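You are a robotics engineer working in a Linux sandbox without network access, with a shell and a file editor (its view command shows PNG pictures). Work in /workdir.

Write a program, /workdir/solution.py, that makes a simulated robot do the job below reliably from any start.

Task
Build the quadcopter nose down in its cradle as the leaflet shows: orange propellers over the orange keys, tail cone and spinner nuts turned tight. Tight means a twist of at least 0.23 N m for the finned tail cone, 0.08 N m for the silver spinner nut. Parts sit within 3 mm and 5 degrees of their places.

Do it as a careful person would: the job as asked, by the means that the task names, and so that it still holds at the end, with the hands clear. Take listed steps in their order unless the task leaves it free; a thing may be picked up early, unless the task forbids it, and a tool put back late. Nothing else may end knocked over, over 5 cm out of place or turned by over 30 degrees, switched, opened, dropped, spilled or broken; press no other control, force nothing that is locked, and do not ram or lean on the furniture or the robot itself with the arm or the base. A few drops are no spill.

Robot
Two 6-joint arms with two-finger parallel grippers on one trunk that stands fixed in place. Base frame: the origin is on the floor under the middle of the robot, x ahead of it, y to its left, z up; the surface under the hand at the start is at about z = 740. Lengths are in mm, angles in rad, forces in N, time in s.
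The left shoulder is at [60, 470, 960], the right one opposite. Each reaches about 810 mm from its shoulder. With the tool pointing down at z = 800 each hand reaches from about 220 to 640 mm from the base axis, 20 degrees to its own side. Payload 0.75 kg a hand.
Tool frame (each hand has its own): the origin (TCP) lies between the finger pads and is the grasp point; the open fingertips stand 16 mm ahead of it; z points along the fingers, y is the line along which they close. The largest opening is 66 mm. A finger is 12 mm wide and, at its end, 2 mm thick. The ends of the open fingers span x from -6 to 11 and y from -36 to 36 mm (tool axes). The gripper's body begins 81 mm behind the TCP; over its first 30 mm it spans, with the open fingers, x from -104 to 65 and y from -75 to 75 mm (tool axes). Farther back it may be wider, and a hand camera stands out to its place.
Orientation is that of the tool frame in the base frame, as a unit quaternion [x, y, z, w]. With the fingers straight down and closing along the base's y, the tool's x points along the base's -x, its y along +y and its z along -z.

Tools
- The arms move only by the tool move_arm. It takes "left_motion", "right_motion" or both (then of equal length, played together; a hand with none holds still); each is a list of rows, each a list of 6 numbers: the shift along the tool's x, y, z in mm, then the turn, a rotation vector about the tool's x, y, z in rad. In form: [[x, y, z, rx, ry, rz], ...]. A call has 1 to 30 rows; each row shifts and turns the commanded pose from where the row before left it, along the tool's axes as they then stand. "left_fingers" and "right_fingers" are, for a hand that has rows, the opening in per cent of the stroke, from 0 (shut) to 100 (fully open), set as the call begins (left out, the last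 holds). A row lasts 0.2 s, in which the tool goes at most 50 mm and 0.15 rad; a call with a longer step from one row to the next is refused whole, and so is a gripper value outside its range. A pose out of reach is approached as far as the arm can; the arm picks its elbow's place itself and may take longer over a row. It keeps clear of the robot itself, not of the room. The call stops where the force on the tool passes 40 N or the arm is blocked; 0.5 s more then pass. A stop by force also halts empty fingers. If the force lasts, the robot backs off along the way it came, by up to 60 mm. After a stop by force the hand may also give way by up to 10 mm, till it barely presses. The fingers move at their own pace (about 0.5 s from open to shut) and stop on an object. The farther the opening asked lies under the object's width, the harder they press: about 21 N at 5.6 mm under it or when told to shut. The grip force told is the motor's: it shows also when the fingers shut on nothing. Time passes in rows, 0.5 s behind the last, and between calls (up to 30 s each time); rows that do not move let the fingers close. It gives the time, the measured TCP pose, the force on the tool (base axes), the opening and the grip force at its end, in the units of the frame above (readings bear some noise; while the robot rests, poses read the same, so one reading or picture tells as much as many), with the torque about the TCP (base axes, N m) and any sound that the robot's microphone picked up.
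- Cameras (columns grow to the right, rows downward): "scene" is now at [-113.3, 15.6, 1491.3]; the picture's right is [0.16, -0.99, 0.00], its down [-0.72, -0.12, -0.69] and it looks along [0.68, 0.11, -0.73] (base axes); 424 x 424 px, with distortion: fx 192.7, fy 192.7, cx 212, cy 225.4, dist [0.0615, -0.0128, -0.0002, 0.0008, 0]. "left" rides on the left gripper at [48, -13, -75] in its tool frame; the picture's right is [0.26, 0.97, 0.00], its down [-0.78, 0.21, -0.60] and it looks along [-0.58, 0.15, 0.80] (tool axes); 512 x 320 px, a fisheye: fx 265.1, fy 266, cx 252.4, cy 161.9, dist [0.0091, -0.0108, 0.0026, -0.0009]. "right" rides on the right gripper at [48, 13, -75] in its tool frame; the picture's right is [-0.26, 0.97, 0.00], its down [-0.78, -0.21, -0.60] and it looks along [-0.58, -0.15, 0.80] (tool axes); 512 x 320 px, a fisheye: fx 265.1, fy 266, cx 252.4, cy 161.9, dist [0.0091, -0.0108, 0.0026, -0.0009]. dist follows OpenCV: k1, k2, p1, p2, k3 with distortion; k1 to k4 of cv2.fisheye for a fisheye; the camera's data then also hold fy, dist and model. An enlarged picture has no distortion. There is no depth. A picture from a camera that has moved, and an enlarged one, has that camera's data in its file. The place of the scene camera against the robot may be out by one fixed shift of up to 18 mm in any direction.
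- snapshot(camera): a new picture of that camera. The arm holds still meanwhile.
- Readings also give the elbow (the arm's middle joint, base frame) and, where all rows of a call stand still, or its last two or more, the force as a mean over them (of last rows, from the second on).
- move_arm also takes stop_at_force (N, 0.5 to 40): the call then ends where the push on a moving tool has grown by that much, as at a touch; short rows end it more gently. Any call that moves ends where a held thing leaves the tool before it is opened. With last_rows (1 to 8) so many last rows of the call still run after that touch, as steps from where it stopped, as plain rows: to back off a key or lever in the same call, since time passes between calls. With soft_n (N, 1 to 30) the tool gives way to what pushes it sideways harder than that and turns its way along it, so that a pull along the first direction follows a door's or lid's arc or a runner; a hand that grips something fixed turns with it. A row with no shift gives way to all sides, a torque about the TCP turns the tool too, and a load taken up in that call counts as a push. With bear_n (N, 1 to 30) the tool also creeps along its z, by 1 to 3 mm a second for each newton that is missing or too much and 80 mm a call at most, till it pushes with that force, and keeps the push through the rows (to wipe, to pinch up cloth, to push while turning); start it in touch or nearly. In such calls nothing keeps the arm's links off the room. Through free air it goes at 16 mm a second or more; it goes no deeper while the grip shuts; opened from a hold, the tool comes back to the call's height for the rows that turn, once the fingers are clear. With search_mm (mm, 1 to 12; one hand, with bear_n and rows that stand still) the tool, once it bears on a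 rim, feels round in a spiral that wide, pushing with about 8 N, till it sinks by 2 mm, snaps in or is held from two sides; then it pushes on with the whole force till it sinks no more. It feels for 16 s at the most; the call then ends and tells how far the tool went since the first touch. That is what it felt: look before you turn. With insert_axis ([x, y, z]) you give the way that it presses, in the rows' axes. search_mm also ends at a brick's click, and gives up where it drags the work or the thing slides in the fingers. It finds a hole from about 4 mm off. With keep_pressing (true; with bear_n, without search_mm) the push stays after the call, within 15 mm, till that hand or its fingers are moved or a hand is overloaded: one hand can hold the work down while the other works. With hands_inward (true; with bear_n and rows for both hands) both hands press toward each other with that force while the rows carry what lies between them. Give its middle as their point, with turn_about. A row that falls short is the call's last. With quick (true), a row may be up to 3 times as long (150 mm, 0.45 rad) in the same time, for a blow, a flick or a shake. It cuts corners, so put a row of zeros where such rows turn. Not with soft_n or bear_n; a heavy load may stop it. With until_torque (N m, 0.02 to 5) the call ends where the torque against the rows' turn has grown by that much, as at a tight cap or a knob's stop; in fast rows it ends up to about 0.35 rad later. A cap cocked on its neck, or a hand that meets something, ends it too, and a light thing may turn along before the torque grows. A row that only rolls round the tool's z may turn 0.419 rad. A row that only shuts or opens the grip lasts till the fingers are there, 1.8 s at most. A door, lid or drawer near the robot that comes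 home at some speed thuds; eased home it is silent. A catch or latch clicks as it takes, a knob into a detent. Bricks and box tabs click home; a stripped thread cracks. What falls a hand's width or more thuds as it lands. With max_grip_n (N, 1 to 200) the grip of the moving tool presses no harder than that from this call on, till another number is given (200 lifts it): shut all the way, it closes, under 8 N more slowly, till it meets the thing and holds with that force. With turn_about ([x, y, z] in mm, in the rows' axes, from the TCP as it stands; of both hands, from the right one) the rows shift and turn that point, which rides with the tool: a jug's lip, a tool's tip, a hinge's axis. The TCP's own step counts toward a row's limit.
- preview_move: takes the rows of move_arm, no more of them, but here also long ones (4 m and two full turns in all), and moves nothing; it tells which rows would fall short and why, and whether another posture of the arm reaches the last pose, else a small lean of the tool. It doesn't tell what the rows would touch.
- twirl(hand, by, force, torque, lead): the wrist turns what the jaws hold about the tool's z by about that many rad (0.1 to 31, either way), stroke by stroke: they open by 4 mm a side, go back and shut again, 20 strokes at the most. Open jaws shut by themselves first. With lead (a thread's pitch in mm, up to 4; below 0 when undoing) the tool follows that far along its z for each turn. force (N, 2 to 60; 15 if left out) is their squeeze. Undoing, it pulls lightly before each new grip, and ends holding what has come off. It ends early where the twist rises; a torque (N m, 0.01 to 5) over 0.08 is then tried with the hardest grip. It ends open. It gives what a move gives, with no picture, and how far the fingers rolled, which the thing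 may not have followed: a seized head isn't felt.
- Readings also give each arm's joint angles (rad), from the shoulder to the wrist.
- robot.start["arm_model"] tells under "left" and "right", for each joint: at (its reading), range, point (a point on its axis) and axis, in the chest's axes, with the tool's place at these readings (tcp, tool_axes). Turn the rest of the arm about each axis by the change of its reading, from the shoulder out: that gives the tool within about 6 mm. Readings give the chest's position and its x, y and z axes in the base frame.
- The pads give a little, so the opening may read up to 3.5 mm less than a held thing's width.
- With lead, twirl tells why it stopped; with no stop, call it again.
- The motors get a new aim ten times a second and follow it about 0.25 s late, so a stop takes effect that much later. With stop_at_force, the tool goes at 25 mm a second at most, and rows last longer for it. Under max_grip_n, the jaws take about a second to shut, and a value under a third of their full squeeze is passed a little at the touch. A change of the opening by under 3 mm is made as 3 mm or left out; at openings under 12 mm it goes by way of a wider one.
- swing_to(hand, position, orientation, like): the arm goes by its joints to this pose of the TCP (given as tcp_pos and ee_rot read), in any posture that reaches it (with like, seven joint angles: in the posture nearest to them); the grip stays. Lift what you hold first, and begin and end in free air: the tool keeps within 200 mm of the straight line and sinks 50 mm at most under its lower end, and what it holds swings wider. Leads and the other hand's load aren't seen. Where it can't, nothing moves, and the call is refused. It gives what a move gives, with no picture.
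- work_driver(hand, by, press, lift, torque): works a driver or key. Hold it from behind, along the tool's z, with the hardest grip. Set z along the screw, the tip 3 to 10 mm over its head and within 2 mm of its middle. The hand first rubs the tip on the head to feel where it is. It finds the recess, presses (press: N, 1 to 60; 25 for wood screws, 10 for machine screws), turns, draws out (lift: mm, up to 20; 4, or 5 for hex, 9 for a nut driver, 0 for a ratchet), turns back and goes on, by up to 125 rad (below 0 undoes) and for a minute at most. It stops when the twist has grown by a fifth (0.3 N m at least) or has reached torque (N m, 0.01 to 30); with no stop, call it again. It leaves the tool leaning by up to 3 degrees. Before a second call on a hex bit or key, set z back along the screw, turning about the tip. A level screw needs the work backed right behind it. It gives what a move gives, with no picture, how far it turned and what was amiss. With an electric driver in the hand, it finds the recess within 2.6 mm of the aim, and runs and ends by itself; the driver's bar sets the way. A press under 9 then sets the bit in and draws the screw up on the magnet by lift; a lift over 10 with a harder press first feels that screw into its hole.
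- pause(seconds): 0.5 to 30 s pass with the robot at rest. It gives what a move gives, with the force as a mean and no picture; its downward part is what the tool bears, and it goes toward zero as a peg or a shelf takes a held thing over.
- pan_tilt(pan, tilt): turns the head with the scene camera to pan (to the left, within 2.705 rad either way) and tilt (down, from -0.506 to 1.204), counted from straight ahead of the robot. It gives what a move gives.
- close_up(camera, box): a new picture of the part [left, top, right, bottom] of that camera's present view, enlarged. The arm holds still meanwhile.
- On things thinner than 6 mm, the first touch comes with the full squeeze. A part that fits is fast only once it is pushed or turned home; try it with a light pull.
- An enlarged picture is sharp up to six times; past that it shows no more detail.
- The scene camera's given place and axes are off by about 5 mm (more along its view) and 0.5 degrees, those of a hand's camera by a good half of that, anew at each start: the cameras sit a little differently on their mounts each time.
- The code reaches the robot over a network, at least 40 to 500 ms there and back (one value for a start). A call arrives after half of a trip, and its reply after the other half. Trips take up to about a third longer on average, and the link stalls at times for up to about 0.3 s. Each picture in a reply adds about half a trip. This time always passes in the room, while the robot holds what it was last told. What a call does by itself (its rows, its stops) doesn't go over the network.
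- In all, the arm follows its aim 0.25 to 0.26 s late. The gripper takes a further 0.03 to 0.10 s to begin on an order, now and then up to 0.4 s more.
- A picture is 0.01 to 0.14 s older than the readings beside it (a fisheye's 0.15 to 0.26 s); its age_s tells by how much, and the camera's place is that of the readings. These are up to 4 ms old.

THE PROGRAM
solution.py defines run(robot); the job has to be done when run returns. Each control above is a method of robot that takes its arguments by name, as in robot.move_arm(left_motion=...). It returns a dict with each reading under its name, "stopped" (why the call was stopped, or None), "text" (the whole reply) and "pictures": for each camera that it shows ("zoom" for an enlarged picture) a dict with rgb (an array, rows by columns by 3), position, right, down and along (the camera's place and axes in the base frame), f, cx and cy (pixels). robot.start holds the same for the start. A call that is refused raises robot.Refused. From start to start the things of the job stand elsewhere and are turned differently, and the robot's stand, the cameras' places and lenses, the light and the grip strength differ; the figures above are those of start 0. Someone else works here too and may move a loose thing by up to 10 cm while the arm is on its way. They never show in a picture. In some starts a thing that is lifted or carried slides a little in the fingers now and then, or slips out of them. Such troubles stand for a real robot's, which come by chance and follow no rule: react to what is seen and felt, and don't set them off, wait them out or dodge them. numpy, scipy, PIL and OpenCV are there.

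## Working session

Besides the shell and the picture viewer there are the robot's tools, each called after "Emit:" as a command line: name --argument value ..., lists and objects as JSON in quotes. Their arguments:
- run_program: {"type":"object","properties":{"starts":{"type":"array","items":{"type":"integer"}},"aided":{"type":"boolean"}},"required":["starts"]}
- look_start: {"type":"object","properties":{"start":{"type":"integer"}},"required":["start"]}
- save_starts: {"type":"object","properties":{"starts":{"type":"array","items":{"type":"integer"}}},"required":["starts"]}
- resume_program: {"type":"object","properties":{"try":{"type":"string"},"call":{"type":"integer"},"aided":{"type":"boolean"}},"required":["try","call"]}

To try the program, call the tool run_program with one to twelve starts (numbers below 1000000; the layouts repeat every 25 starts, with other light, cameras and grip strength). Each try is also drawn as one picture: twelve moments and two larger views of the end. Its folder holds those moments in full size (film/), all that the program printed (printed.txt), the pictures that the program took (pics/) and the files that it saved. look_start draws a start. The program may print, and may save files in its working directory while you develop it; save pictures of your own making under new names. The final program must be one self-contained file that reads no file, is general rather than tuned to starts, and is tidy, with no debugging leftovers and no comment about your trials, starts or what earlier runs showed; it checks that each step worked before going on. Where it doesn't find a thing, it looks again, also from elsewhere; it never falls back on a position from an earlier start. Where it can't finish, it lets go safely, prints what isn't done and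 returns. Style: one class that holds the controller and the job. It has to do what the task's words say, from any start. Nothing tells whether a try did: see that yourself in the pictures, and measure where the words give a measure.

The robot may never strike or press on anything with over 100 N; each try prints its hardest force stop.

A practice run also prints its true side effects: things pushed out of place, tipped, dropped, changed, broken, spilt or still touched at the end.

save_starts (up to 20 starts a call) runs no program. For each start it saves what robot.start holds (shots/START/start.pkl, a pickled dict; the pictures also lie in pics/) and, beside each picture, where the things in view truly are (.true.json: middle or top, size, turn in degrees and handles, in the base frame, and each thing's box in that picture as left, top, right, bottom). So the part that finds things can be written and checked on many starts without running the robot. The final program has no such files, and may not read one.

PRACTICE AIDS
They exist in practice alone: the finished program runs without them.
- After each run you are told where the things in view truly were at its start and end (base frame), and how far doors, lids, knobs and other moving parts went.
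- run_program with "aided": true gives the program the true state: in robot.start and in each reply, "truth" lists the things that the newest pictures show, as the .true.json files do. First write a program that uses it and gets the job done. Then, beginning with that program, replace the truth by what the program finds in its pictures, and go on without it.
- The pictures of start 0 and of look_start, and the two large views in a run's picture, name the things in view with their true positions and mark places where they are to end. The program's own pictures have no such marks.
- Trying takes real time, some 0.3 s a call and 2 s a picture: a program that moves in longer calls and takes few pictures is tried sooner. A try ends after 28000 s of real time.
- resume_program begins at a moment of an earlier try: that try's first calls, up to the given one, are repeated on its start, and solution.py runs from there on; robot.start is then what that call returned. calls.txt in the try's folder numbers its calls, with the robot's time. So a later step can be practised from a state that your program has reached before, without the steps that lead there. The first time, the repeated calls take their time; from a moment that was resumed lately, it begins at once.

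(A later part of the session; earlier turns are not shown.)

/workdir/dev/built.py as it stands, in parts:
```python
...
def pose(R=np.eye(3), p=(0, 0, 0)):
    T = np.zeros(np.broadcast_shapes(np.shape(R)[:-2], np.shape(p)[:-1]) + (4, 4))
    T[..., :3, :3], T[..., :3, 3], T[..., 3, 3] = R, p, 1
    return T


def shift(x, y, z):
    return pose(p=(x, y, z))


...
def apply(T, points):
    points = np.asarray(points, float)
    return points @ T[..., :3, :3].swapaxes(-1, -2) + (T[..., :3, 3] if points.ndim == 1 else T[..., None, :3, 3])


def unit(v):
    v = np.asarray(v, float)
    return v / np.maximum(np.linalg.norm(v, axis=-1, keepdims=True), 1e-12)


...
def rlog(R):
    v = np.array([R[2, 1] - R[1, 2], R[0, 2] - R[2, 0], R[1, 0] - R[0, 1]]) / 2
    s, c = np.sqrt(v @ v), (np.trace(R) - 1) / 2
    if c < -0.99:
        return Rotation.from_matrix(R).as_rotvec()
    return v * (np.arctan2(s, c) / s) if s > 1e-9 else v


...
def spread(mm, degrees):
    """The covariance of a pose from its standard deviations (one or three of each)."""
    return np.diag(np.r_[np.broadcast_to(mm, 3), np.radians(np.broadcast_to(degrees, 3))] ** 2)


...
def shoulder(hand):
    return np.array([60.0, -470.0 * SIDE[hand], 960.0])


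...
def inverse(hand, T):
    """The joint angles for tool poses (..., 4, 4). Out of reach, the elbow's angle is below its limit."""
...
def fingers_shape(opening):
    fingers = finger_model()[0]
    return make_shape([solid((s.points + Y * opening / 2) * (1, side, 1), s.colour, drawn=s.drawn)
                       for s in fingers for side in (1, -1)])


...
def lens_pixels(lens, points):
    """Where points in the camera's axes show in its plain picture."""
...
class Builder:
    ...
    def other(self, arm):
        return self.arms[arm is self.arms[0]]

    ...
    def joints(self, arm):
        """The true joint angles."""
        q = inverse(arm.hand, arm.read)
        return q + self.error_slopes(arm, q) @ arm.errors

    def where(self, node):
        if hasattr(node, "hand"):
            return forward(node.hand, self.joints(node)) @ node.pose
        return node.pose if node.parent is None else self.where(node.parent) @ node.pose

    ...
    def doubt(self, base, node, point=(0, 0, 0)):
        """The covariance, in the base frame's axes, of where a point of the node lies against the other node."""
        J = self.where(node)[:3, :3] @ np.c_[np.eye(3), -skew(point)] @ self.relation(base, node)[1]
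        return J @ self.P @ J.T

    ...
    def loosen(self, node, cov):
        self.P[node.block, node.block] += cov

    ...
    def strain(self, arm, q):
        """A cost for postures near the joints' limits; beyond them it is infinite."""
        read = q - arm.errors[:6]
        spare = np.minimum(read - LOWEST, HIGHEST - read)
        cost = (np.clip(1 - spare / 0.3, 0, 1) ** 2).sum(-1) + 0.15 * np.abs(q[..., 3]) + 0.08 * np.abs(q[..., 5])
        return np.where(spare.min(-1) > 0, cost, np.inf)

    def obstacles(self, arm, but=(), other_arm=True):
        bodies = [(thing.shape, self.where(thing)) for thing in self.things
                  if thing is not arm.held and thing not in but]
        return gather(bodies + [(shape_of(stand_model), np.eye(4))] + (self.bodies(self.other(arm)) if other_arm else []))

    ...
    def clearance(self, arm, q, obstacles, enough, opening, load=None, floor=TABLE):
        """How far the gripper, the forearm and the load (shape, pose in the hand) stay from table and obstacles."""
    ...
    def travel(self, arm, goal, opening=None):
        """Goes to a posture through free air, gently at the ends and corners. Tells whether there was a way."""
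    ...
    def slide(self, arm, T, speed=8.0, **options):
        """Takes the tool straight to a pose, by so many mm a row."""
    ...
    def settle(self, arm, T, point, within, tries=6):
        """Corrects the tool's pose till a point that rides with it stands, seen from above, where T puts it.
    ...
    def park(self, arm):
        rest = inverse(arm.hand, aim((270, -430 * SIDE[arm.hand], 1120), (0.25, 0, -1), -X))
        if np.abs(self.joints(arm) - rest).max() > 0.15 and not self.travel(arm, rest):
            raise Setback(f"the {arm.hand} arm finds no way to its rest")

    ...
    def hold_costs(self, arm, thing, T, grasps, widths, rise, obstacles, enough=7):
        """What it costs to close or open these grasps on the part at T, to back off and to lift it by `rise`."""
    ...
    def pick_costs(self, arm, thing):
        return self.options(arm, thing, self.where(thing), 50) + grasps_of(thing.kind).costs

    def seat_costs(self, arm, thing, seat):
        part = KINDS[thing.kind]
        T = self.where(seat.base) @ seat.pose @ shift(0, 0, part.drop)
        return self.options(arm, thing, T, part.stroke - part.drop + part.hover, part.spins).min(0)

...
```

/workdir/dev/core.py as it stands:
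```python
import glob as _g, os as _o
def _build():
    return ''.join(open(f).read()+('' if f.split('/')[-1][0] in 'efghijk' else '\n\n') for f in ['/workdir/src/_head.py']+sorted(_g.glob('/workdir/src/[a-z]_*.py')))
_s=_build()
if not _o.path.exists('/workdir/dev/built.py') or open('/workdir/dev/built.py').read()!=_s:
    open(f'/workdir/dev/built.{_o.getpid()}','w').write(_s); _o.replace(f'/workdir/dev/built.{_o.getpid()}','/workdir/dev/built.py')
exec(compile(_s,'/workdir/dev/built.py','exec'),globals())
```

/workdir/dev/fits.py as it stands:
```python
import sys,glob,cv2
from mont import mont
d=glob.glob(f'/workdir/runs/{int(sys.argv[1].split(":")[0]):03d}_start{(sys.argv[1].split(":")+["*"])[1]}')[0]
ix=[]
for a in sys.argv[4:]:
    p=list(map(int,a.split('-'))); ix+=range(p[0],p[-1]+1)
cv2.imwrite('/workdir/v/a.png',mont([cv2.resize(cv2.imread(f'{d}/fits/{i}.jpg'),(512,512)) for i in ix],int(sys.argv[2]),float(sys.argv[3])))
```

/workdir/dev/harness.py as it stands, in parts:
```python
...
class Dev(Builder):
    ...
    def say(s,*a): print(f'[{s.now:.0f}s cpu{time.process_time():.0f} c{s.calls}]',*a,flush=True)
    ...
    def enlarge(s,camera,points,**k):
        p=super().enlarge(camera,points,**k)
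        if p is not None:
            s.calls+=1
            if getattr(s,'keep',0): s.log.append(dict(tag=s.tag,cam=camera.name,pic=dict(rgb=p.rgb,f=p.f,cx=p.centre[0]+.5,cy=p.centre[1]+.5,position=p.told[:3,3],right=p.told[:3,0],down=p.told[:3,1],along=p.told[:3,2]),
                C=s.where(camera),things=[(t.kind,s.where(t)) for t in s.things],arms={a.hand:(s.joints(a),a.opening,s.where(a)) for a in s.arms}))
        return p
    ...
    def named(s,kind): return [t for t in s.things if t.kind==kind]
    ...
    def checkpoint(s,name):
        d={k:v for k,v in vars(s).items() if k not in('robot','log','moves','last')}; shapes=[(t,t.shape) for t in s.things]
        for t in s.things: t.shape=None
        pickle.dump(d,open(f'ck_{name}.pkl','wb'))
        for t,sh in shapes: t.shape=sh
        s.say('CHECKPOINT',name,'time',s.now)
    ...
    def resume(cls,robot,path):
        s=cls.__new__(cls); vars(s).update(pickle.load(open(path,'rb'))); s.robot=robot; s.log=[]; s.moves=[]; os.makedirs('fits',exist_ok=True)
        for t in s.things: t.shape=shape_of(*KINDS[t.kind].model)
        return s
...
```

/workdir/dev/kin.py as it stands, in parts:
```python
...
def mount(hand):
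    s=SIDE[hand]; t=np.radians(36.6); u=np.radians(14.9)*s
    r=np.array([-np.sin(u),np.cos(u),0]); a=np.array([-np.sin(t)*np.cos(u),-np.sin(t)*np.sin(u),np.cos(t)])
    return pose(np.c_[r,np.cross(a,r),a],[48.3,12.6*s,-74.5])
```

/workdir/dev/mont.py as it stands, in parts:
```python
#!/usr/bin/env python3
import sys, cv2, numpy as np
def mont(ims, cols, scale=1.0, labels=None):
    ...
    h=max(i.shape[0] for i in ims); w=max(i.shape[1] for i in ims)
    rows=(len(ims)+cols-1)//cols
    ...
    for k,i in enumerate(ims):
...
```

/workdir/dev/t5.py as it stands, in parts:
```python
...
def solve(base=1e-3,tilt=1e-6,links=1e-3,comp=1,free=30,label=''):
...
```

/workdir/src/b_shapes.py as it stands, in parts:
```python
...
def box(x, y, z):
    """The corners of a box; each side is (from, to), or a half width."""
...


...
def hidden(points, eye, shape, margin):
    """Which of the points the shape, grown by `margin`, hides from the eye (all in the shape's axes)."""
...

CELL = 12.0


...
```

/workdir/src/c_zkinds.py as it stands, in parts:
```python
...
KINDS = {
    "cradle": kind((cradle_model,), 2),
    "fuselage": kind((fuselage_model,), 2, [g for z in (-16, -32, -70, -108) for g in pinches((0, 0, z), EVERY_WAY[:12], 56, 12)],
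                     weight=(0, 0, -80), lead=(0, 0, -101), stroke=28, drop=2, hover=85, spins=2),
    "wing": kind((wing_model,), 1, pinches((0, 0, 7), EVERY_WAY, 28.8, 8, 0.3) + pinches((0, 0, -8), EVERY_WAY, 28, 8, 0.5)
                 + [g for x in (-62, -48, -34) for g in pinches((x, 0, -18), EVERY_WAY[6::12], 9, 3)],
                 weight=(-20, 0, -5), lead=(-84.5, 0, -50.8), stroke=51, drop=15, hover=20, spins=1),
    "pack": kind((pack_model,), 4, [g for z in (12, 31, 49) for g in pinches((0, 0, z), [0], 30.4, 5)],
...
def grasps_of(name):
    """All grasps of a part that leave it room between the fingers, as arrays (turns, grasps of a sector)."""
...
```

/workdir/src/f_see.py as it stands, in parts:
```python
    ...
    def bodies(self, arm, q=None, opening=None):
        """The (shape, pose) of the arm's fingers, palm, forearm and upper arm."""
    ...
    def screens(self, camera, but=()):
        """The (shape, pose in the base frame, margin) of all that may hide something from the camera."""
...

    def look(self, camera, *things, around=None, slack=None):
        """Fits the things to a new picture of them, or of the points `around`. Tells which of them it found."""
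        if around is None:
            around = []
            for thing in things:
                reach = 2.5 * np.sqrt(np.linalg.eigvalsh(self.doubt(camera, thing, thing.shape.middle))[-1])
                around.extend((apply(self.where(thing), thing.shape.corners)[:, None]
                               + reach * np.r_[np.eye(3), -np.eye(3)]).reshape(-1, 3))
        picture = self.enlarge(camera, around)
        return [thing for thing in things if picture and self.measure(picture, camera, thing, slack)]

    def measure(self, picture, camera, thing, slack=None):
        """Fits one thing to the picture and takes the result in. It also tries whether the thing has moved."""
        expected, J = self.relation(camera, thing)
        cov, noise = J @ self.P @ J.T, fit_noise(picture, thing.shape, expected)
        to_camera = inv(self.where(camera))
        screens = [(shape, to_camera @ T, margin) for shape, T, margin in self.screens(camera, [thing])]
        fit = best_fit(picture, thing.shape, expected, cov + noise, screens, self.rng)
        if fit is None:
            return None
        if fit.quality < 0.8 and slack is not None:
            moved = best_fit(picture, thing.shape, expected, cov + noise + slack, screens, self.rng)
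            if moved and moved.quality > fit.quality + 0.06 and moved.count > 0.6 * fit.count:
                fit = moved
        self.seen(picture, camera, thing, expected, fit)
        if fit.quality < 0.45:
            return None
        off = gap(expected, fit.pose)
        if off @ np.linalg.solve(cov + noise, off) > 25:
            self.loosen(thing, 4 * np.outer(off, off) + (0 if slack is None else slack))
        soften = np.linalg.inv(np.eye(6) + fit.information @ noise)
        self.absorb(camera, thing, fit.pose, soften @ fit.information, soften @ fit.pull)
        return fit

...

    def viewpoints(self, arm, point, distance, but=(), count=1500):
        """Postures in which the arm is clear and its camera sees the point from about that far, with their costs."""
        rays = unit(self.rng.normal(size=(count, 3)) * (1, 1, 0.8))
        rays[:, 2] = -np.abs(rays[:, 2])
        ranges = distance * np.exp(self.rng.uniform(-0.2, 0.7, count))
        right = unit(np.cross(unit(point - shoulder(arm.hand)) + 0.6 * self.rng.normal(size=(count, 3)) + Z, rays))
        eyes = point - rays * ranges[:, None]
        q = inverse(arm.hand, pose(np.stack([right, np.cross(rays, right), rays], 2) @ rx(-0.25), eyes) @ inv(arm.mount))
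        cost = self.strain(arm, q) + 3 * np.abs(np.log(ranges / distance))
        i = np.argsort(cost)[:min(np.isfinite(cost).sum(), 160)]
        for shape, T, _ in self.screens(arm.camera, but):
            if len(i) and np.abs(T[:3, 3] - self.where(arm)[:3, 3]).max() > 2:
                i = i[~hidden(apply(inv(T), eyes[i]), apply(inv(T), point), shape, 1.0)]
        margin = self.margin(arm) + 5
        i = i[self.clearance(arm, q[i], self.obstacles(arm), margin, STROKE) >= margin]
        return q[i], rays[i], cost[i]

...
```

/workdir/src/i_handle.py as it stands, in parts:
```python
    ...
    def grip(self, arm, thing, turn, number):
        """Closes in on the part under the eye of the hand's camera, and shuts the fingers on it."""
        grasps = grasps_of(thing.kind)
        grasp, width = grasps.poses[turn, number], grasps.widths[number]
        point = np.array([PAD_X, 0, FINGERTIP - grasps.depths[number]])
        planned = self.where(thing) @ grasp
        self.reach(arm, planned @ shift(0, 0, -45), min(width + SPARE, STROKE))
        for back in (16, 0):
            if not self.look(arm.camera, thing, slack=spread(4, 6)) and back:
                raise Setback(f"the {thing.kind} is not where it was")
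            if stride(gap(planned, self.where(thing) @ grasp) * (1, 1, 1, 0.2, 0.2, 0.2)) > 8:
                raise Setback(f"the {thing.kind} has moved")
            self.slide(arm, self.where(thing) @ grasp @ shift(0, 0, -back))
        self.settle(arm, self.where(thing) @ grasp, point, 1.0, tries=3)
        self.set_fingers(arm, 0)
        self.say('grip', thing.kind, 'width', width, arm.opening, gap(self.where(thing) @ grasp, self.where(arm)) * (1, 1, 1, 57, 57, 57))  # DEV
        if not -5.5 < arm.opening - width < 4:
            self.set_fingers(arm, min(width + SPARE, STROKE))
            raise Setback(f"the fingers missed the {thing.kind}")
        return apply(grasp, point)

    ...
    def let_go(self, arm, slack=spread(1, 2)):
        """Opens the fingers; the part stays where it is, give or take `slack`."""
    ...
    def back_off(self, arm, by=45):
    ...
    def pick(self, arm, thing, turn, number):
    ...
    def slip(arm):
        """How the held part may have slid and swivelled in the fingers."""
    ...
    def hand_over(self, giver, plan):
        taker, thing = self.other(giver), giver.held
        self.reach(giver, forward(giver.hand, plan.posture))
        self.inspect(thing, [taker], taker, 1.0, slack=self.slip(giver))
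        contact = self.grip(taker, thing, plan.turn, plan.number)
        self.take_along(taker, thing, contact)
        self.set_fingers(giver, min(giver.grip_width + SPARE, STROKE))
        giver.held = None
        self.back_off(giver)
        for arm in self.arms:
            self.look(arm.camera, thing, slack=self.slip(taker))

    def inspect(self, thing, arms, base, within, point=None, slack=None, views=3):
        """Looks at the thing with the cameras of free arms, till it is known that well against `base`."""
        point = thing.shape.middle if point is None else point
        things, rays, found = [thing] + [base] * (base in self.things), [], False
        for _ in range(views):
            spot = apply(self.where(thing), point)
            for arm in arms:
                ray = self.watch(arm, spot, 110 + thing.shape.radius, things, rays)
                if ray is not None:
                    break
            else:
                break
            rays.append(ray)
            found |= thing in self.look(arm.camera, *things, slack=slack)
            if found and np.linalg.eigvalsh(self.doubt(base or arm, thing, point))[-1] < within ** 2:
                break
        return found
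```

```bash
cd /workdir; python - <<'E'
f='src/f_see.py'; s=open(f).read()
i=s.index('    def look('); j=s.index('    def measure(')
s=s[:i]+'''    def in_view(self, camera, thing, points):
        """Those of the thing's points, in the base frame, that the camera can see but for the thing itself."""
        C, lens = self.where(camera), camera.lens
        points = apply(self.where(thing), points)
        pixels = lens_pixels(lens, apply(inv(C), points))
        points = points[((pixels > 0) & (pixels < lens["rgb"].shape[1::-1])).all(1)]
        for shape, T, _ in self.screens(camera, [thing]):
            points = points[~hidden(apply(inv(T), points), apply(inv(T), C[:3, 3]), shape, -0.3)]
        return points

    def look(self, camera, *things, slack=None):
        """Fits each of the things to a new picture of it; the first may have moved by `slack`.

        Tells whether the first was found, or gives None if it could not be in view."""
        found = []
        for thing in things:
            points, fit = self.in_view(camera, thing, landmarks(thing.shape)), None
            if len(points) >= 12:
                reach = 2.5 * np.sqrt(np.linalg.eigvalsh(self.doubt(camera, thing, thing.shape.middle))[-1]) + 2
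                reach += 0 if slack is None else min(np.sqrt(np.trace(slack[:3, :3])), 12)
                picture = self.enlarge(camera, (points[:, None] + reach * np.r_[np.eye(3), -np.eye(3)]).reshape(-1, 3))
                fit = picture and self.measure(picture, camera, thing, slack)
            found.append(fit)
            slack = None
        return found[0]

'''+s[j:]
s=s.replace('''        if fit is None:
            return None
        if fit.quality < 0.8 and slack''','''        if fit is None or fit.count < 25:
            return None
        if fit.quality < 0.8 and slack''')
s=s.replace('''        if fit.quality < 0.45:
            return None
        off = gap(expected, fit.pose)
        if off @ np.linalg.solve(cov + noise, off) > 25:
''','''        if fit.quality < 0.45:
            return False
        off = gap(expected, fit.pose)
        fit.surprise = off @ np.linalg.solve(cov + noise, off)
        if fit.surprise > 25:
''')
i=s.index('    def viewpoints(')
s=s[:i]+'''    def viewpoints(self, arm, spot, things, distance, count=2000):
        """Clear postures from which the camera looks at the spot: their costs, eyes, and the shares of the things
        round the spot that are in view."""
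        rays = unit(self.rng.normal(size=(count, 3)) * (1, 1, 0.8))
        rays[:, 2] = -np.abs(rays[:, 2])
        ranges = distance * np.exp(self.rng.uniform(-0.2, 0.9, count))
        right = unit(np.cross(unit(spot - shoulder(arm.hand)) + 0.6 * self.rng.normal(size=(count, 3)) + Z, rays))
        eyes = spot - rays * ranges[:, None]
        cameras = pose(np.stack([right, np.cross(rays, right), rays], 2) @ rx(self.rng.uniform(-0.38, -0.15, count)), eyes)
        q = inverse(arm.hand, cameras @ inv(arm.mount))
        cost = self.strain(arm, q) + 2 * np.abs(np.log(ranges / distance)) + 0.35 * np.abs(q - self.joints(arm)).max(1)
        i = np.argsort(cost + self.rng.uniform(0, 1, count))[:min(np.isfinite(cost).sum(), 160)]
        margin = self.margin(arm) + 5
        i = i[self.clearance(arm, q[i], self.obstacles(arm), margin, STROKE) >= margin]
        shares = []
        for thing in things:
            points = apply(self.where(thing), landmarks(thing.shape))
            points = points[np.argsort(np.linalg.norm(points - spot, axis=1))[:60:3]]
            local = apply(inv(cameras[i]), points).reshape(-1, 3)
            pixels = lens_pixels(arm.camera.lens, local)
            seen = ((pixels > 0) & (pixels < arm.camera.lens["rgb"].shape[1::-1])).all(1)
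            seen &= ~hidden(apply(arm.mount, local), arm.mount[:3, 3], fingers_shape(round(STROKE)), 2.0)
            sources, sinks = np.tile(points, (len(i), 1)), np.repeat(eyes[i], len(points), 0)
            for shape, T, _ in self.screens(arm.camera, [thing, arm]):
                seen &= ~hidden(apply(inv(T), sources), apply(inv(T), sinks), shape, -0.3)
            shares.append(seen.reshape(len(i), len(points)).mean(1))
        return q[i], cost[i], eyes[i], np.min(shares, axis=0)

    def watch(self, arms, spot, things, distance, unlike=()):
        """Brings a camera to see the things at the spot, along a ray unlike the given ones. Gives its arm, or None."""
        choices = []
        for arm in arms:
            q, cost, eyes, shares = self.viewpoints(arm, spot, things, distance)
            rays = unit(spot - eyes)
            cost += 1.5 * np.abs(rays[:, 2] + 0.55) - 2.5 * np.log(shares + 0.01)
            for ray in unlike:
                cost += 3 * (rays @ ray) ** 4
            choices += [(cost[i], arm, q[i]) for i in np.argsort(cost)[:3] if shares[i] > 0.2]
        for _, arm, q in sorted(choices, key=lambda choice: choice[0]):
            if self.travel(arm, q, STROKE):
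                return arm
        return None

    def inspect(self, thing, arms, base=None, within=1.0, point=None, slack=None, views=4):
        """Looks at the thing from ever new sides, till a point of it is known that well, on its own or against
        `base`, and a view has borne out those before. Tells whether it was found."""
        point = thing.shape.middle if point is None else point
        things, rays, found = [thing] + [base] * (base in self.things), [], 0
        for _ in range(views):
            spot = apply(self.where(thing), point)
            arm = self.watch(arms, spot, things, 105 + min(thing.shape.radius, 70), rays)
            if arm is None:
                break
            rays.append(unit(spot - self.where(arm.camera)[:3, 3]))
            fit = self.look(arm.camera, *things, slack=slack)
            found += bool(fit)
            if (fit and fit.surprise < 14 and fit.quality > 0.6
                    and np.linalg.eigvalsh(self.doubt(base or arm, thing, point))[-1] < within ** 2):
                break
        return found > 0

'''
s=s.replace('''        for arm in self.arms:
            fingers, *rest = self.bodies(arm)
''','''        for arm in (arm for arm in self.arms if arm not in but):
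            fingers, *rest = self.bodies(arm)
''')
open(f,'w').write(s)
f='src/i_handle.py'; s=open(f).read()
s=s[:s.index('    def inspect(')]
s=s.replace('''            if not self.look(arm.camera, thing, slack=spread(4, 6)) and back:''','''            if self.look(arm.camera, thing, slack=spread(4, 6)) is False and back:''')
open(f,'w').write(s)
f='src/b_shapes.py'; s=open(f).read()
s=s.replace('''CELL = 12.0
''','''def landmarks(shape):
    """About 150 points spread over the shape's edges."""
    if not hasattr(shape, "landmarks"):
        points = shape.points[np.unique(np.floor(shape.points * 9 / shape.radius) @ (1, 1e2, 1e4), return_index=True)[1]]
        shape.landmarks = points[np.random.default_rng(0).permutation(len(points))[:150]]
    return shape.landmarks


CELL = 12.0
''')
open(f,'w').write(s)
f='src/c_zkinds.py'; s=open(f).read()
s=s.replace("28.8, 8, 0.3)","28.8, 8, 1.2)").replace("28, 8, 0.5)","27.6, 8, 1.2)").replace("lead=(-84.5, 0, -50.8), stroke=51, drop=15,","lead=(-84.5, 0, -50.2), stroke=50.2, drop=0,")
open(f,'w').write(s)
E
cat > src/j_build.py <<'E'
    # ---- putting parts in place

    def seat_pose(self, seat, height=0.0):
        return self.where(seat.base) @ seat.pose @ shift(0, 0, height)

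    def standing(self, thing, seat):
        """Where the part's leading point is against its place in the seat, and by how much the part leans."""
        D, lead = inv(self.seat_pose(seat)) @ self.where(thing), KINDS[thing.kind].lead
        return apply(D, lead) - lead, np.arccos(min(D[2, 2], 1))

    def tell(self, tag, thing, seat, arm):  # DEV
        D = inv(self.seat_pose(seat)) @ self.where(thing)  # DEV
        self.say(tag, thing.kind, self.standing(thing, seat)[0], 'rot', 57.3 * rlog(D[:3, :3] @ rz(-np.round(np.arctan2(D[1, 0], D[0, 0]) / (np.pi / 2)) * np.pi / 2)), self.last[arm.hand + '_ft_force'], arm.opening)  # DEV

    def best_spin(self, arm, seat):
        """The cost and the seat, turned the way round that suits the hand best as it holds the part."""
        thing, part = arm.held, KINDS[arm.held.kind]
        spins = pose(rz(np.arange(part.spins) * 2 * np.pi / part.spins))
        cost = self.hold_costs(arm, thing, self.seat_pose(seat, part.drop), spins @ inv(thing.pose),
                               np.full(part.spins, round(arm.grip_width)), part.stroke - part.drop + part.hover,
                               self.obstacles(arm, other_arm=False))
        return cost.min(), SimpleNamespace(base=seat.base, pose=seat.pose @ spins[cost.argmin()])

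    def tool_for(self, arm, seat, height):
        return self.seat_pose(seat, height) @ inv(arm.held.pose)

    def glance(self, thing, base, slack=None):
        """Looks at both from where the cameras are. Tells whether any of them found the first."""
        return any([self.look(camera, thing, base, slack=slack) for camera in (*(arm.camera for arm in self.arms), self.scene)])

    def line_up(self, arm, seat):
        """Brings the held part just above its seat, while the other hand's camera watches."""
        thing, part = arm.held, KINDS[arm.held.kind]
        self.reach(arm, self.tool_for(arm, seat, part.stroke + part.hover))
        for camera in (arm.camera, self.scene):
            self.look(camera, thing, seat.base, slack=self.slip(arm))
        self.inspect(thing, [self.other(arm)], seat.base, 0.3, part.lead, self.slip(arm))
        self.slide(arm, self.tool_for(arm, seat, part.stroke + 5), 5)
        self.glance(thing, seat.base)
        self.settle(arm, self.tool_for(arm, seat, part.stroke + 3.5), apply(thing.pose, part.lead), 0.7, tries=4)

E
cat > solution.py <<'E'
import sys; sys.path.insert(0,'/workdir/dev')
from harness import *
@guarded
def run(robot,box):
    b=Dev.resume(robot,'/workdir/runs/016_start0/ck_fuselage.pkl'); box.append(b); L,R=b.arms; b.verbose=0
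    fu=b.named('fuselage')[0]
    jobs=[('wing',pose(rz(k*np.pi/2))@shift(105.1,0,0)) for k in (0,2,1,3)]+[('pack',shift(0,0,-70)),('controller',shift(0,0,-8.3))]
    for kind,T in jobs:
        seat=SimpleNamespace(base=fu,pose=T); free=[t for t in b.named(kind) if not t.fitted]; part=KINDS[kind]; g=grasps_of(kind)
        S=b.seat_costs(L,free[0],seat)
        w=min(free,key=lambda w:(b.pick_costs(L,w)+S).min())
        b.say('PART',kind,w.pose[:3,3],b.inspect(w,[L],None,0.6,slack=spread(6,12)))
        c=b.pick_costs(L,w)+S; tn=np.unravel_index(c.argmin(),c.shape); G=g.poses[tn]; b.say(c.min().round(2),G[:3,3],G[:3,2],G[:3,1])
        b.pick(L,w,*tn); c,seat=b.best_spin(L,seat)
        b.line_up(L,seat); b.say('inhand',gap(G,inv(w.pose))*[1,1,1,57,57,57],np.sqrt(np.diag(b.doubt(fu,w,part.lead)))); b.tell('lined',w,seat,L)
        b.slide(L,b.tool_for(L,seat,part.stroke-7),2.5,free=False); b.tell('probe',w,seat,L)
        b.glance(w,fu,b.slip(L)); b.tell('seen',w,seat,L)
        b.slide(L,b.tool_for(L,seat,part.drop-2),6,free=False); b.tell('down',w,seat,L)
        if kind=='controller':
            b.slide(L,b.tool_for(L,seat,-8),2,free=False); b.tell('pushed',w,seat,L)
        b.let_go(L)
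        if kind=='pack': w.pose=b.seat_pose(seat); b.loosen(w,spread((.3,.3,6),1))
        b.back_off(L); b.glance(w,fu,spread((1,1,3),2));  b.tell('released',w,seat,L); w.fitted=True
        b.checkpoint(kind)
    b.park(R); b.park(L); b.checkpoint('core')
E
```

```text
(no output)
```

Emit:
resume_program --try "016_start0" --call 85 --aided true

```text
start 0: the program ran to its end; ended at 376 s after 183 calls; force stops 0; side effects: none; picture: runs/018_start0/film.png
truly, at the start (base frame, mm): keyed fuselage middle [483.0, -61.0, 832.0], turned -90.0 degrees; green slim pack middle [548.0, 71.0, 770.0], turned 57.0 degrees; round controller middle [372.0, 56.0, 753.0], turned -172.0 degrees; motor wing middle [306.0, 296.0, 775.0], turned -82.0 degrees; orange propeller middle [353.0, -62.0, 761.0], turned -70.0 degrees; motor wing middle [594.0, 470.0, 777.0], turned 45.0 degrees; white propeller middle [354.0, -169.0, 761.0], turned -70.0 degrees; motor wing middle [513.0, 271.0, 775.0], turned -178.0 degrees; orange propeller middle [403.0, -62.0, 761.0], turned -70.0 degrees; motor wing middle [542.0, 173.0, 775.0], turned 101.0 degrees; white propeller middle [404.0, -169.0, 761.0], turned -70.0 degrees; finned tail cone middle [676.0, -133.0, 775.0], turned -110.0 degrees; silver spinner nut middle [599.0, -335.0, 749.0], turned -121.0 degrees; silver spinner nut middle [319.0, 125.0, 749.0], turned -112.0 degrees; silver spinner nut middle [400.0, -314.0, 749.0], turned 31.0 degrees; silver spinner nut middle [413.0, -254.0, 755.0], turned -63.0 degrees
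truly, at the end (base frame, mm): keyed fuselage middle [440.0, 150.0, 838.0], turned 90.0 degrees; green slim pack middle [548.0, 70.0, 770.0], turned 56.0 degrees; round controller middle [372.0, 56.0, 753.0], turned -172.0 degrees; motor wing middle [370.0, 150.0, 914.0], turned 180.0 degrees; orange propeller middle [353.0, -62.0, 761.0], turned -70.0 degrees; motor wing middle [439.0, 80.0, 915.0], turned -90.0 degrees; white propeller middle [354.0, -169.0, 761.0], turned -70.0 degrees; motor wing middle [439.0, 220.0, 914.0], turned 90.0 degrees; orange propeller middle [403.0, -62.0, 761.0], turned -70.0 degrees; motor wing middle [596.0, 120.0, 752.0], turned -167.0 degrees; white propeller middle [404.0, -169.0, 761.0], turned -70.0 degrees; finned tail cone middle [676.0, -133.0, 775.0], turned -110.0 degrees; silver spinner nut middle [599.0, -335.0, 749.0], turned -121.0 degrees; silver spinner nut middle [319.0, 125.0, 749.0], turned -112.0 degrees; silver spinner nut middle [400.0, -314.0, 749.0], turned 31.0 degrees; silver spinner nut middle [413.0, -254.0, 755.0], turned -63.0 degrees
.34 772.65] True
[273s cpu11 c177] 1.44 [-30.9   0.   -5. ] [ 0.  0. -1.] [0. 1. 0.]
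[280s cpu11 c184] grip wing width 9.0 8.8 [ 0.51  0.39  0.77 -0.12 -0.01 -0.44]
[303s cpu13 c203] inhand [ 0.53 -0.21  1.05 -1.36  0.19 -0.33] [0.19 0.21 0.2 ]
[303s cpu13 c203] lined wing [ 0.61  0.23 53.52] rot [ 0.02  0.16 -0.06] [-1.1, 0.7, -1.1] 8.8
[304s cpu13 c204] probe wing [ 0.09  0.59 43.55] rot [-0.1  -0.19  0.02] [0.5, -0.7, 0.1] 8.8
[304s cpu13 c209] seen wing [ 0.3   0.82 43.62] rot [-0.03 -0.29  0.02] [0.5, -0.7, 0.1] 8.8
[308s cpu13 c210] down wing [ 0.63 -0.11 -0.17] rot [ 0.23 -0.    0.04] [-0.6, -0.6, 3.2] 8.8
[311s cpu14 c217] released wing [-0.33  0.4   0.39] rot [ 0.34  0.93 -0.12] [-0.4, -0.6, -2.5] 20.7
[311s cpu14 c217] CHECKPOINT wing time 310.9
[322s cpu14 c221] PART wing [546.53 212.35 772.65] True
[322s cpu15 c221] 3.36 [-4.89 -1.31 -1.07] [ 0.25  0.07 -0.97] [ 0.26 -0.97  0.  ]
[330s cpu15 c227] grip wing width 27.6 25.8 [ 0.91 -0.49  0.75 -0.06  0.07  0.1 ]
[354s cpu17 c249] inhand [0.47 0.14 0.54 0.38 0.47 0.23] [0.18 0.16 0.17]
[354s cpu17 c249] lined wing [-1.27  0.68 52.13] rot [0.26 0.27 0.  ] [-1.6, 0.7, -0.6] 25.8
[356s cpu17 c250] probe wing [-0.9   0.   48.41] rot [-0.16  0.1  -0.2 ] [3.2, -2.2, 0.8] 25.8
[356s cpu17 c255] seen wing [-0.77 -0.08 48.83] rot [-0.18  0.4  -0.22] [3.2, -2.2, 0.8] 25.8
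[360s cpu17 c256] down wing [4.92 2.51 1.64] rot [-0.09 -0.7   0.32] [1.0, -0.3, 2.4] 26.2
[361s cpu17 c257]    TEXT heard: thud
[362s cpu18 c263] released wing [ 3.08  2.27 -1.93] rot [0.08 0.62 0.26] [2.2, -0.5, -1.5] 38.1
[362s cpu18 c263] CHECKPOINT wing time 362.0
[371s cpu19 c267] PART pack [559.5  74.5 740.4] True
[371s cpu19 c267] inf [-0.   3.1  1. ] [0. 0. 1.] [1. 0. 0.]
Traceback (most recent call last):
  File "/workdir/dev/harness.py", line 65, in run
    try: f(robot,box)
         ~^^^^^^^^^^^
  File "solution.py", line 14, in run
    b.pick(L,w,*tn); c,seat=b.best_spin(L,seat)
    ~~~~~~^^^^^^^^^
  File "/workdir/dev/built.py", line 1383, in pick
    self.take_along(arm, thing, self.grip(arm, thing, turn, number))
                                ~~~~~~~~~^^^^^^^^^^^^^^^^^^^^^^^^^^
  File "/workdir/dev/built.py", line 1346, in grip
    self.reach(arm, planned @ shift(0, 0, -45), min(width + SPARE, STROKE))
    ~~~~~~~~~~^^^^^^^^^^^^^^^^^^^^^^^^^^^^^^^^^^^^^^^^^^^^^^^^^^^^^^^^^^^^^
  File "/workdir/dev/built.py", line 1338, in reach
    raise Setback(f"the {arm.hand} arm finds no way")
RuntimeError: the left arm finds no way
```

```bash
cd /workdir; cut -c1-170 runs/018_start0/printed.txt | head -36
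```

```text
[169s cpu2 c89] PART wing [488.   273.23 772.65] True
[169s cpu2 c89] 1.32 [-37.1   0.   -5. ] [-0.  0. -1.] [-0. -1.  0.]
[180s cpu2 c95] grip wing width 9.0 8.5 [-1.15 -0.13  0.16  0.15 -0.4  -0.07]
[198s cpu4 c113] inhand [ 1.08 -0.16  1.84 -1.78 -0.84  0.64] [0.16 0.27 0.18]
[198s cpu4 c113] lined wing [-0.66  0.12 53.69] rot [ 0.35 -0.41  0.1 ] [2.0, -1.8, -1.9] 8.5
[199s cpu4 c114] probe wing [ 0.19  0.9  43.15] rot [ 0.19 -0.09  0.05] [3.7, -2.1, 0.9] 8.5
[199s cpu5 c120] seen wing [ 0.95  0.21 42.46] rot [ 0.12  0.42 -0.08] [3.7, -2.1, 0.9] 8.5
[204s cpu5 c121] down wing [ 1.41 -2.74  3.25] rot [-0.47  0.74  0.87] [0.6, -0.6, 5.6] 8.5
[207s cpu6 c129] released wing [-1.34  0.23  0.48] rot [ 0.17  1.2  -0.47] [-0.3, -1.0, -2.1] 20.7
[207s cpu6 c129] CHECKPOINT wing time 206.8
[219s cpu7 c133] PART wing [631.13 499.13 772.11] True
[219s cpu7 c133] 1.45 [-34.37   0.    -4.64] [ 0.26  0.   -0.97] [0. 1. 0.]
[229s cpu7 c140] grip wing width 9.0 8.5 [-0.53  0.01 -0.13  0.21 -0.14  0.04]
[254s cpu9 c161] inhand [-0.07 -0.21 -0.06 -0.94 -0.52  0.27] [0.25 0.19 0.2 ]
[254s cpu9 c161] lined wing [-1.03 -0.8  51.45] rot [-0.16  0.28 -0.11] [2.9, -2.9, 0.0] 8.5
[256s cpu9 c162] probe wing [-0.33 -0.18 45.04] rot [-0.01  0.11 -0.04] [0.1, -0.3, 1.7] 8.5
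[256s cpu9 c166] seen wing [-0.13 -0.29 44.51] rot [-0.07  0.08 -0.02] [0.1, -0.3, 1.7] 8.5
[259s cpu9 c167] down wing [0.19 0.22 0.21] rot [-0.01  0.01 -0.1 ] [0.8, -0.4, 2.1] 8.5
[262s cpu10 c173] released wing [-0.1  -0.71  0.7 ] rot [0.25 0.55 0.47] [0.2, 0.9, -1.8] 20.7
[262s cpu10 c173] CHECKPOINT wing time 261.9
[273s cpu11 c177] PART wing [322.58 263.34 772.65] True
[273s cpu11 c177] 1.44 [-30.9   0.   -5. ] [ 0.  0. -1.] [0. 1. 0.]
[280s cpu11 c184] grip wing width 9.0 8.8 [ 0.51  0.39  0.77 -0.12 -0.01 -0.44]
[303s cpu13 c203] inhand [ 0.53 -0.21  1.05 -1.36  0.19 -0.33] [0.19 0.21 0.2 ]
[303s cpu13 c203] lined wing [ 0.61  0.23 53.52] rot [ 0.02  0.16 -0.06] [-1.1, 0.7, -1.1] 8.8
[304s cpu13 c204] probe wing [ 0.09  0.59 43.55] rot [-0.1  -0.19  0.02] [0.5, -0.7, 0.1] 8.8
[304s cpu13 c209] seen wing [ 0.3   0.82 43.62] rot [-0.03 -0.29  0.02] [0.5, -0.7, 0.1] 8.8
[308s cpu13 c210] down wing [ 0.63 -0.11 -0.17] rot [ 0.23 -0.    0.04] [-0.6, -0.6, 3.2] 8.8
[311s cpu14 c217] released wing [-0.33  0.4   0.39] rot [ 0.34  0.93 -0.12] [-0.4, -0.6, -2.5] 20.7
[311s cpu14 c217] CHECKPOINT wing time 310.9
[322s cpu14 c221] PART wing [546.53 212.35 772.65] True
[322s cpu15 c221] 3.36 [-4.89 -1.31 -1.07] [ 0.25  0.07 -0.97] [ 0.26 -0.97  0.  ]
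[330s cpu15 c227] grip wing width 27.6 25.8 [ 0.91 -0.49  0.75 -0.06  0.07  0.1 ]
[354s cpu17 c249] inhand [0.47 0.14 0.54 0.38 0.47 0.23] [0.18 0.16 0.17]
[354s cpu17 c249] lined wing [-1.27  0.68 52.13] rot [0.26 0.27 0.  ] [-1.6, 0.7, -0.6] 25.8
[356s cpu17 c250] probe wing [-0.9   0.   48.41] rot [-0.16  0.1  -0.2 ] [3.2, -2.2, 0.8] 25.8
```

```bash
cd /workdir
cat > solution.py <<'E'
import sys; sys.path.insert(0,'/workdir/dev')
from harness import *
@guarded
def run(robot,box):
    b=Dev.resume(robot,'/workdir/runs/018_start0/ck_wing.pkl'); box.append(b); L,R=b.arms; b.verbose=0
    fu=b.named('fuselage')[0]
    bad=max(b.named('wing'),key=lambda w:w.pose[0,3]); bad.pose=pose(rx(1.57),(620,125,754)); b.park(L)
    wing=min(b.named('wing'),key=lambda w:w.pose[1,3])
    seat=SimpleNamespace(base=wing,pose=shift(0,0,17.8)); kind='orange propeller'; part=KINDS[kind]; g=grasps_of(kind)
    free=b.named(kind); S=b.seat_costs(R,free[0],seat)
    w=min(free,key=lambda w:(b.pick_costs(R,w)+S).min())
    b.say('PART',kind,w.pose[:3,3],b.inspect(w,[R],None,0.6,slack=spread(3,5)))
    c=b.pick_costs(R,w)+S; tn=np.unravel_index(c.argmin(),c.shape); G=g.poses[tn]; b.say(c.min().round(2),G[:3,3],G[:3,2],G[:3,1])
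    b.pick(R,w,*tn); c,seat=b.best_spin(R,seat)
    b.line_up(R,seat); b.say('inhand',gap(G,inv(w.pose))*[1,1,1,57,57,57],np.sqrt(np.diag(b.doubt(wing,w,part.lead)))); b.tell('lined',w,seat,R)
    b.checkpoint('prop')
    for k in range(14):
        b.slide(R,b.tool_for(R,seat,part.stroke-5),2.5,free=False); b.tell('probe',w,seat,R)
        b.glance(w,wing,b.slip(R)); b.tell('    seen',w,seat,R)
        b.slide(R,b.tool_for(R,seat,part.stroke+5),4,free=False)
        b.settle(R, b.tool_for(R,seat, part.stroke + 3.5), apply(w.pose, part.lead), 0.7, tries=3)
E
```

```text
(no output)
```

Emit:
resume_program --try "018_start0" --call 263 --aided true

```text
start 0: the program ran to its end; ended at 511 s after 176 calls; force stops 0; side effects: tq prop2 is still touched; picture: runs/019_start0/film.png
truly, at the start (base frame, mm): keyed fuselage middle [483.0, -61.0, 832.0], turned -90.0 degrees; green slim pack middle [548.0, 71.0, 770.0], turned 57.0 degrees; round controller middle [372.0, 56.0, 753.0], turned -172.0 degrees; motor wing middle [306.0, 296.0, 775.0], turned -82.0 degrees; orange propeller middle [353.0, -62.0, 761.0], turned -70.0 degrees; motor wing middle [594.0, 470.0, 777.0], turned 45.0 degrees; white propeller middle [354.0, -169.0, 761.0], turned -70.0 degrees; motor wing middle [513.0, 271.0, 775.0], turned -178.0 degrees; orange propeller middle [403.0, -62.0, 761.0], turned -70.0 degrees; motor wing middle [542.0, 173.0, 775.0], turned 101.0 degrees; white propeller middle [404.0, -169.0, 761.0], turned -70.0 degrees; finned tail cone middle [676.0, -133.0, 775.0], turned -110.0 degrees; silver spinner nut middle [599.0, -335.0, 749.0], turned -121.0 degrees; silver spinner nut middle [319.0, 125.0, 749.0], turned -112.0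 degrees; silver spinner nut middle [400.0, -314.0, 749.0], turned 31.0 degrees; silver spinner nut middle [413.0, -254.0, 755.0], turned -63.0 degrees
truly, at the end (base frame, mm): keyed fuselage middle [440.0, 150.0, 838.0], turned 90.0 degrees; green slim pack middle [548.0, 70.0, 770.0], turned 56.0 degrees; round controller middle [372.0, 56.0, 753.0], turned -172.0 degrees; motor wing middle [370.0, 150.0, 914.0], turned -180.0 degrees; orange propeller middle [353.0, -62.0, 761.0], turned -70.0 degrees; motor wing middle [440.0, 80.0, 915.0], turned -90.0 degrees; white propeller middle [354.0, -169.0, 761.0], turned -70.0 degrees; motor wing middle [439.0, 219.0, 914.0], turned 90.0 degrees; orange propeller middle [440.0, 43.0, 961.0], turned -133.0 degrees; motor wing middle [596.0, 120.0, 752.0], turned -167.0 degrees; white propeller middle [404.0, -168.0, 761.0], turned -70.0 degrees; finned tail cone middle [676.0, -133.0, 775.0], turned -110.0 degrees; silver spinner nut middle [599.0, -335.0, 749.0], turned -121.0 degrees; silver spinner nut middle [319.0, 125.0, 749.0], turned -112.0 degrees; silver spinner nut middle [400.0, -314.0, 749.0], turned 31.0 degrees; silver spinner nut middle [413.0, -254.0, 755.0], turned -63.0 degrees
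1 -0.08 -0.24] [-0.8, -1.6, 0.0] 11.2
[447s cpu10 c335]     seen orange propeller [ 1.57 -0.71  9.08] rot [ 2.19 -0.21  0.13] [-0.8, -1.6, 0.0] 11.2
[452s cpu10 c338] probe orange propeller [1.43 0.47 7.31] rot [-0.05 -0.55 -0.06] [3.1, 4.9, 0.3] 11.2
[452s cpu11 c344]     seen orange propeller [0.66 0.41 5.96] rot [-0.23 -0.21 -0.29] [3.1, 4.9, 0.3] 11.2
[457s cpu11 c346] probe orange propeller [0.64 0.73 6.52] rot [-0.08 -0.1  -0.12] [4.0, 5.9, 0.0] 11.2
[457s cpu12 c352]     seen orange propeller [-0.87  0.69  5.73] rot [-0.37  0.23 -0.16] [4.0, 5.9, 0.0] 11.2
[464s cpu12 c357] probe orange propeller [ 0.13  0.31 10.11] rot [-0.24  0.16 -0.25] [3.5, 5.3, 1.4] 11.2
[464s cpu13 c363]     seen orange propeller [-0.26  0.09 10.21] rot [-0.17  0.19 -0.22] [3.5, 5.3, 1.4] 11.2
[468s cpu13 c365] probe orange propeller [-0.72  0.15 13.58] rot [-0.16  0.28 -0.26] [0.1, 0.8, 1.2] 11.2
[468s cpu13 c371]     seen orange propeller [-1.02  0.22 13.19] rot [-0.08  0.35 -0.27] [0.1, 0.8, 1.2] 11.2
[473s cpu13 c374] probe orange propeller [-0.91 -0.12 13.82] rot [-0.12  0.28 -0.03] [2.0, 2.8, 1.2] 11.2
[473s cpu14 c380]     seen orange propeller [-0.83 -0.01 12.55] rot [-0.04  0.3  -0.01] [2.0, 2.8, 1.2] 11.2
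[479s cpu14 c384] probe orange propeller [-0.4   0.7  12.58] rot [-0.12  0.22 -0.33] [1.3, 2.8, 0.6] 11.2
[479s cpu15 c390]     seen orange propeller [-0.67  0.66 12.94] rot [-1.8   0.89 -0.41] [1.3, 2.8, 0.6] 11.2
[486s cpu15 c395] probe orange propeller [-0.62  0.56 13.09] rot [-0.09  0.29 -0.17] [0.4, -0.9, -0.5] 11.2
[486s cpu16 c401]     seen orange propeller [-0.9   0.55 13.49] rot [ 0.05  0.32 -0.09] [0.4, -0.9, -0.5] 11.2
[491s cpu16 c404] probe orange propeller [-0.32 -0.34 11.92] rot [-0.16  0.2   0.18] [1.0, 2.4, 2.2] 11.2
[491s cpu17 c410]     seen orange propeller [-0.68 -0.15 11.78] rot [-0.16  0.29  0.18] [1.0, 2.4, 2.2] 11.2
[497s cpu17 c413] probe orange propeller [-1.38 -0.1  12.85] rot [-0.08  0.49  0.1 ] [0.9, 1.1, 1.2] 11.2
[497s cpu18 c419]     seen orange propeller [-1.44  0.09 12.8 ] rot [0.03 0.58 0.18] [0.9, 1.1, 1.2] 11.2
[501s cpu18 c421] probe orange propeller [-1.63 -0.41 16.33] rot [-0.09  0.52  0.13] [1.1, 1.1, 2.0] 11.2
[501s cpu19 c427]     seen orange propeller [-1.81 -0.29 16.5 ] rot [-0.99  0.73 -0.01] [1.1, 1.1, 2.0] 11.2
[505s cpu19 c429] probe orange propeller [-1.18 -0.51 13.12] rot [0.05 0.18 0.14] [3.8, 5.2, 1.7] 11.2
[505s cpu20 c435]     seen orange propeller [-1.22 -0.17 13.18] rot [0.12 0.29 0.13] [3.8, 5.2, 1.7] 11.2
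```

```bash
cd /workdir; cut -c1-170 runs/019_start0/printed.txt | head -12; cd dev; a=$(ls ../runs/019_start0/fits | sort -n | head -1); a=${a%.jpg}; python fits.py 19 8 0.47 $a-$((a+39))
```

```text
[387s cpu2 c272] PART orange propeller [414.5 -58.5 757.9] True
[387s cpu2 c272] 0.67 [ 3.82 -0.   16.21] [-0.5   0.   -0.87] [-0. -1.  0.]
[398s cpu3 c278] grip orange propeller width 13.7 11.2 [-0.63 -0.68 -0.31  0.13 -0.02 -0.01]
[430s cpu7 c306] inhand [-1.44 -0.7   1.1  -1.61 -1.08  0.2 ] [0.16 0.17 0.14]
[430s cpu7 c306] lined orange propeller [ 0.13 -0.19 19.1 ] rot [-0.14 -0.69 -0.1 ] [0.5, -1.7, -0.1] 11.2
[430s cpu7 c306] CHECKPOINT prop time 429.9
[431s cpu7 c307] probe orange propeller [-1.49  1.15 14.47] rot [ 0.    0.65 -0.25] [5.2, 5.0, 3.0] 11.2
[431s cpu8 c313]     seen orange propeller [-3.08  0.95 14.08] rot [-5.39  0.82 -0.43] [5.2, 5.0, 3.0] 11.2
[439s cpu8 c318] probe orange propeller [-0.43  0.27  8.44] rot [-0.03  0.1   0.07] [2.7, 3.3, 1.6] 11.2
[439s cpu9 c324]     seen orange propeller [-0.78  0.47  9.16] rot [0.2 0.4 0.1] [2.7, 3.3, 1.6] 11.2
[447s cpu9 c329] probe orange propeller [ 0.86 -0.31  8.49] rot [-0.21 -0.08 -0.24] [-0.8, -1.6, 0.0] 11.2
[447s cpu10 c335]     seen orange propeller [ 1.57 -0.71  9.08] rot [ 2.19 -0.21  0.13] [-0.8, -1.6, 0.0] 11.2
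```

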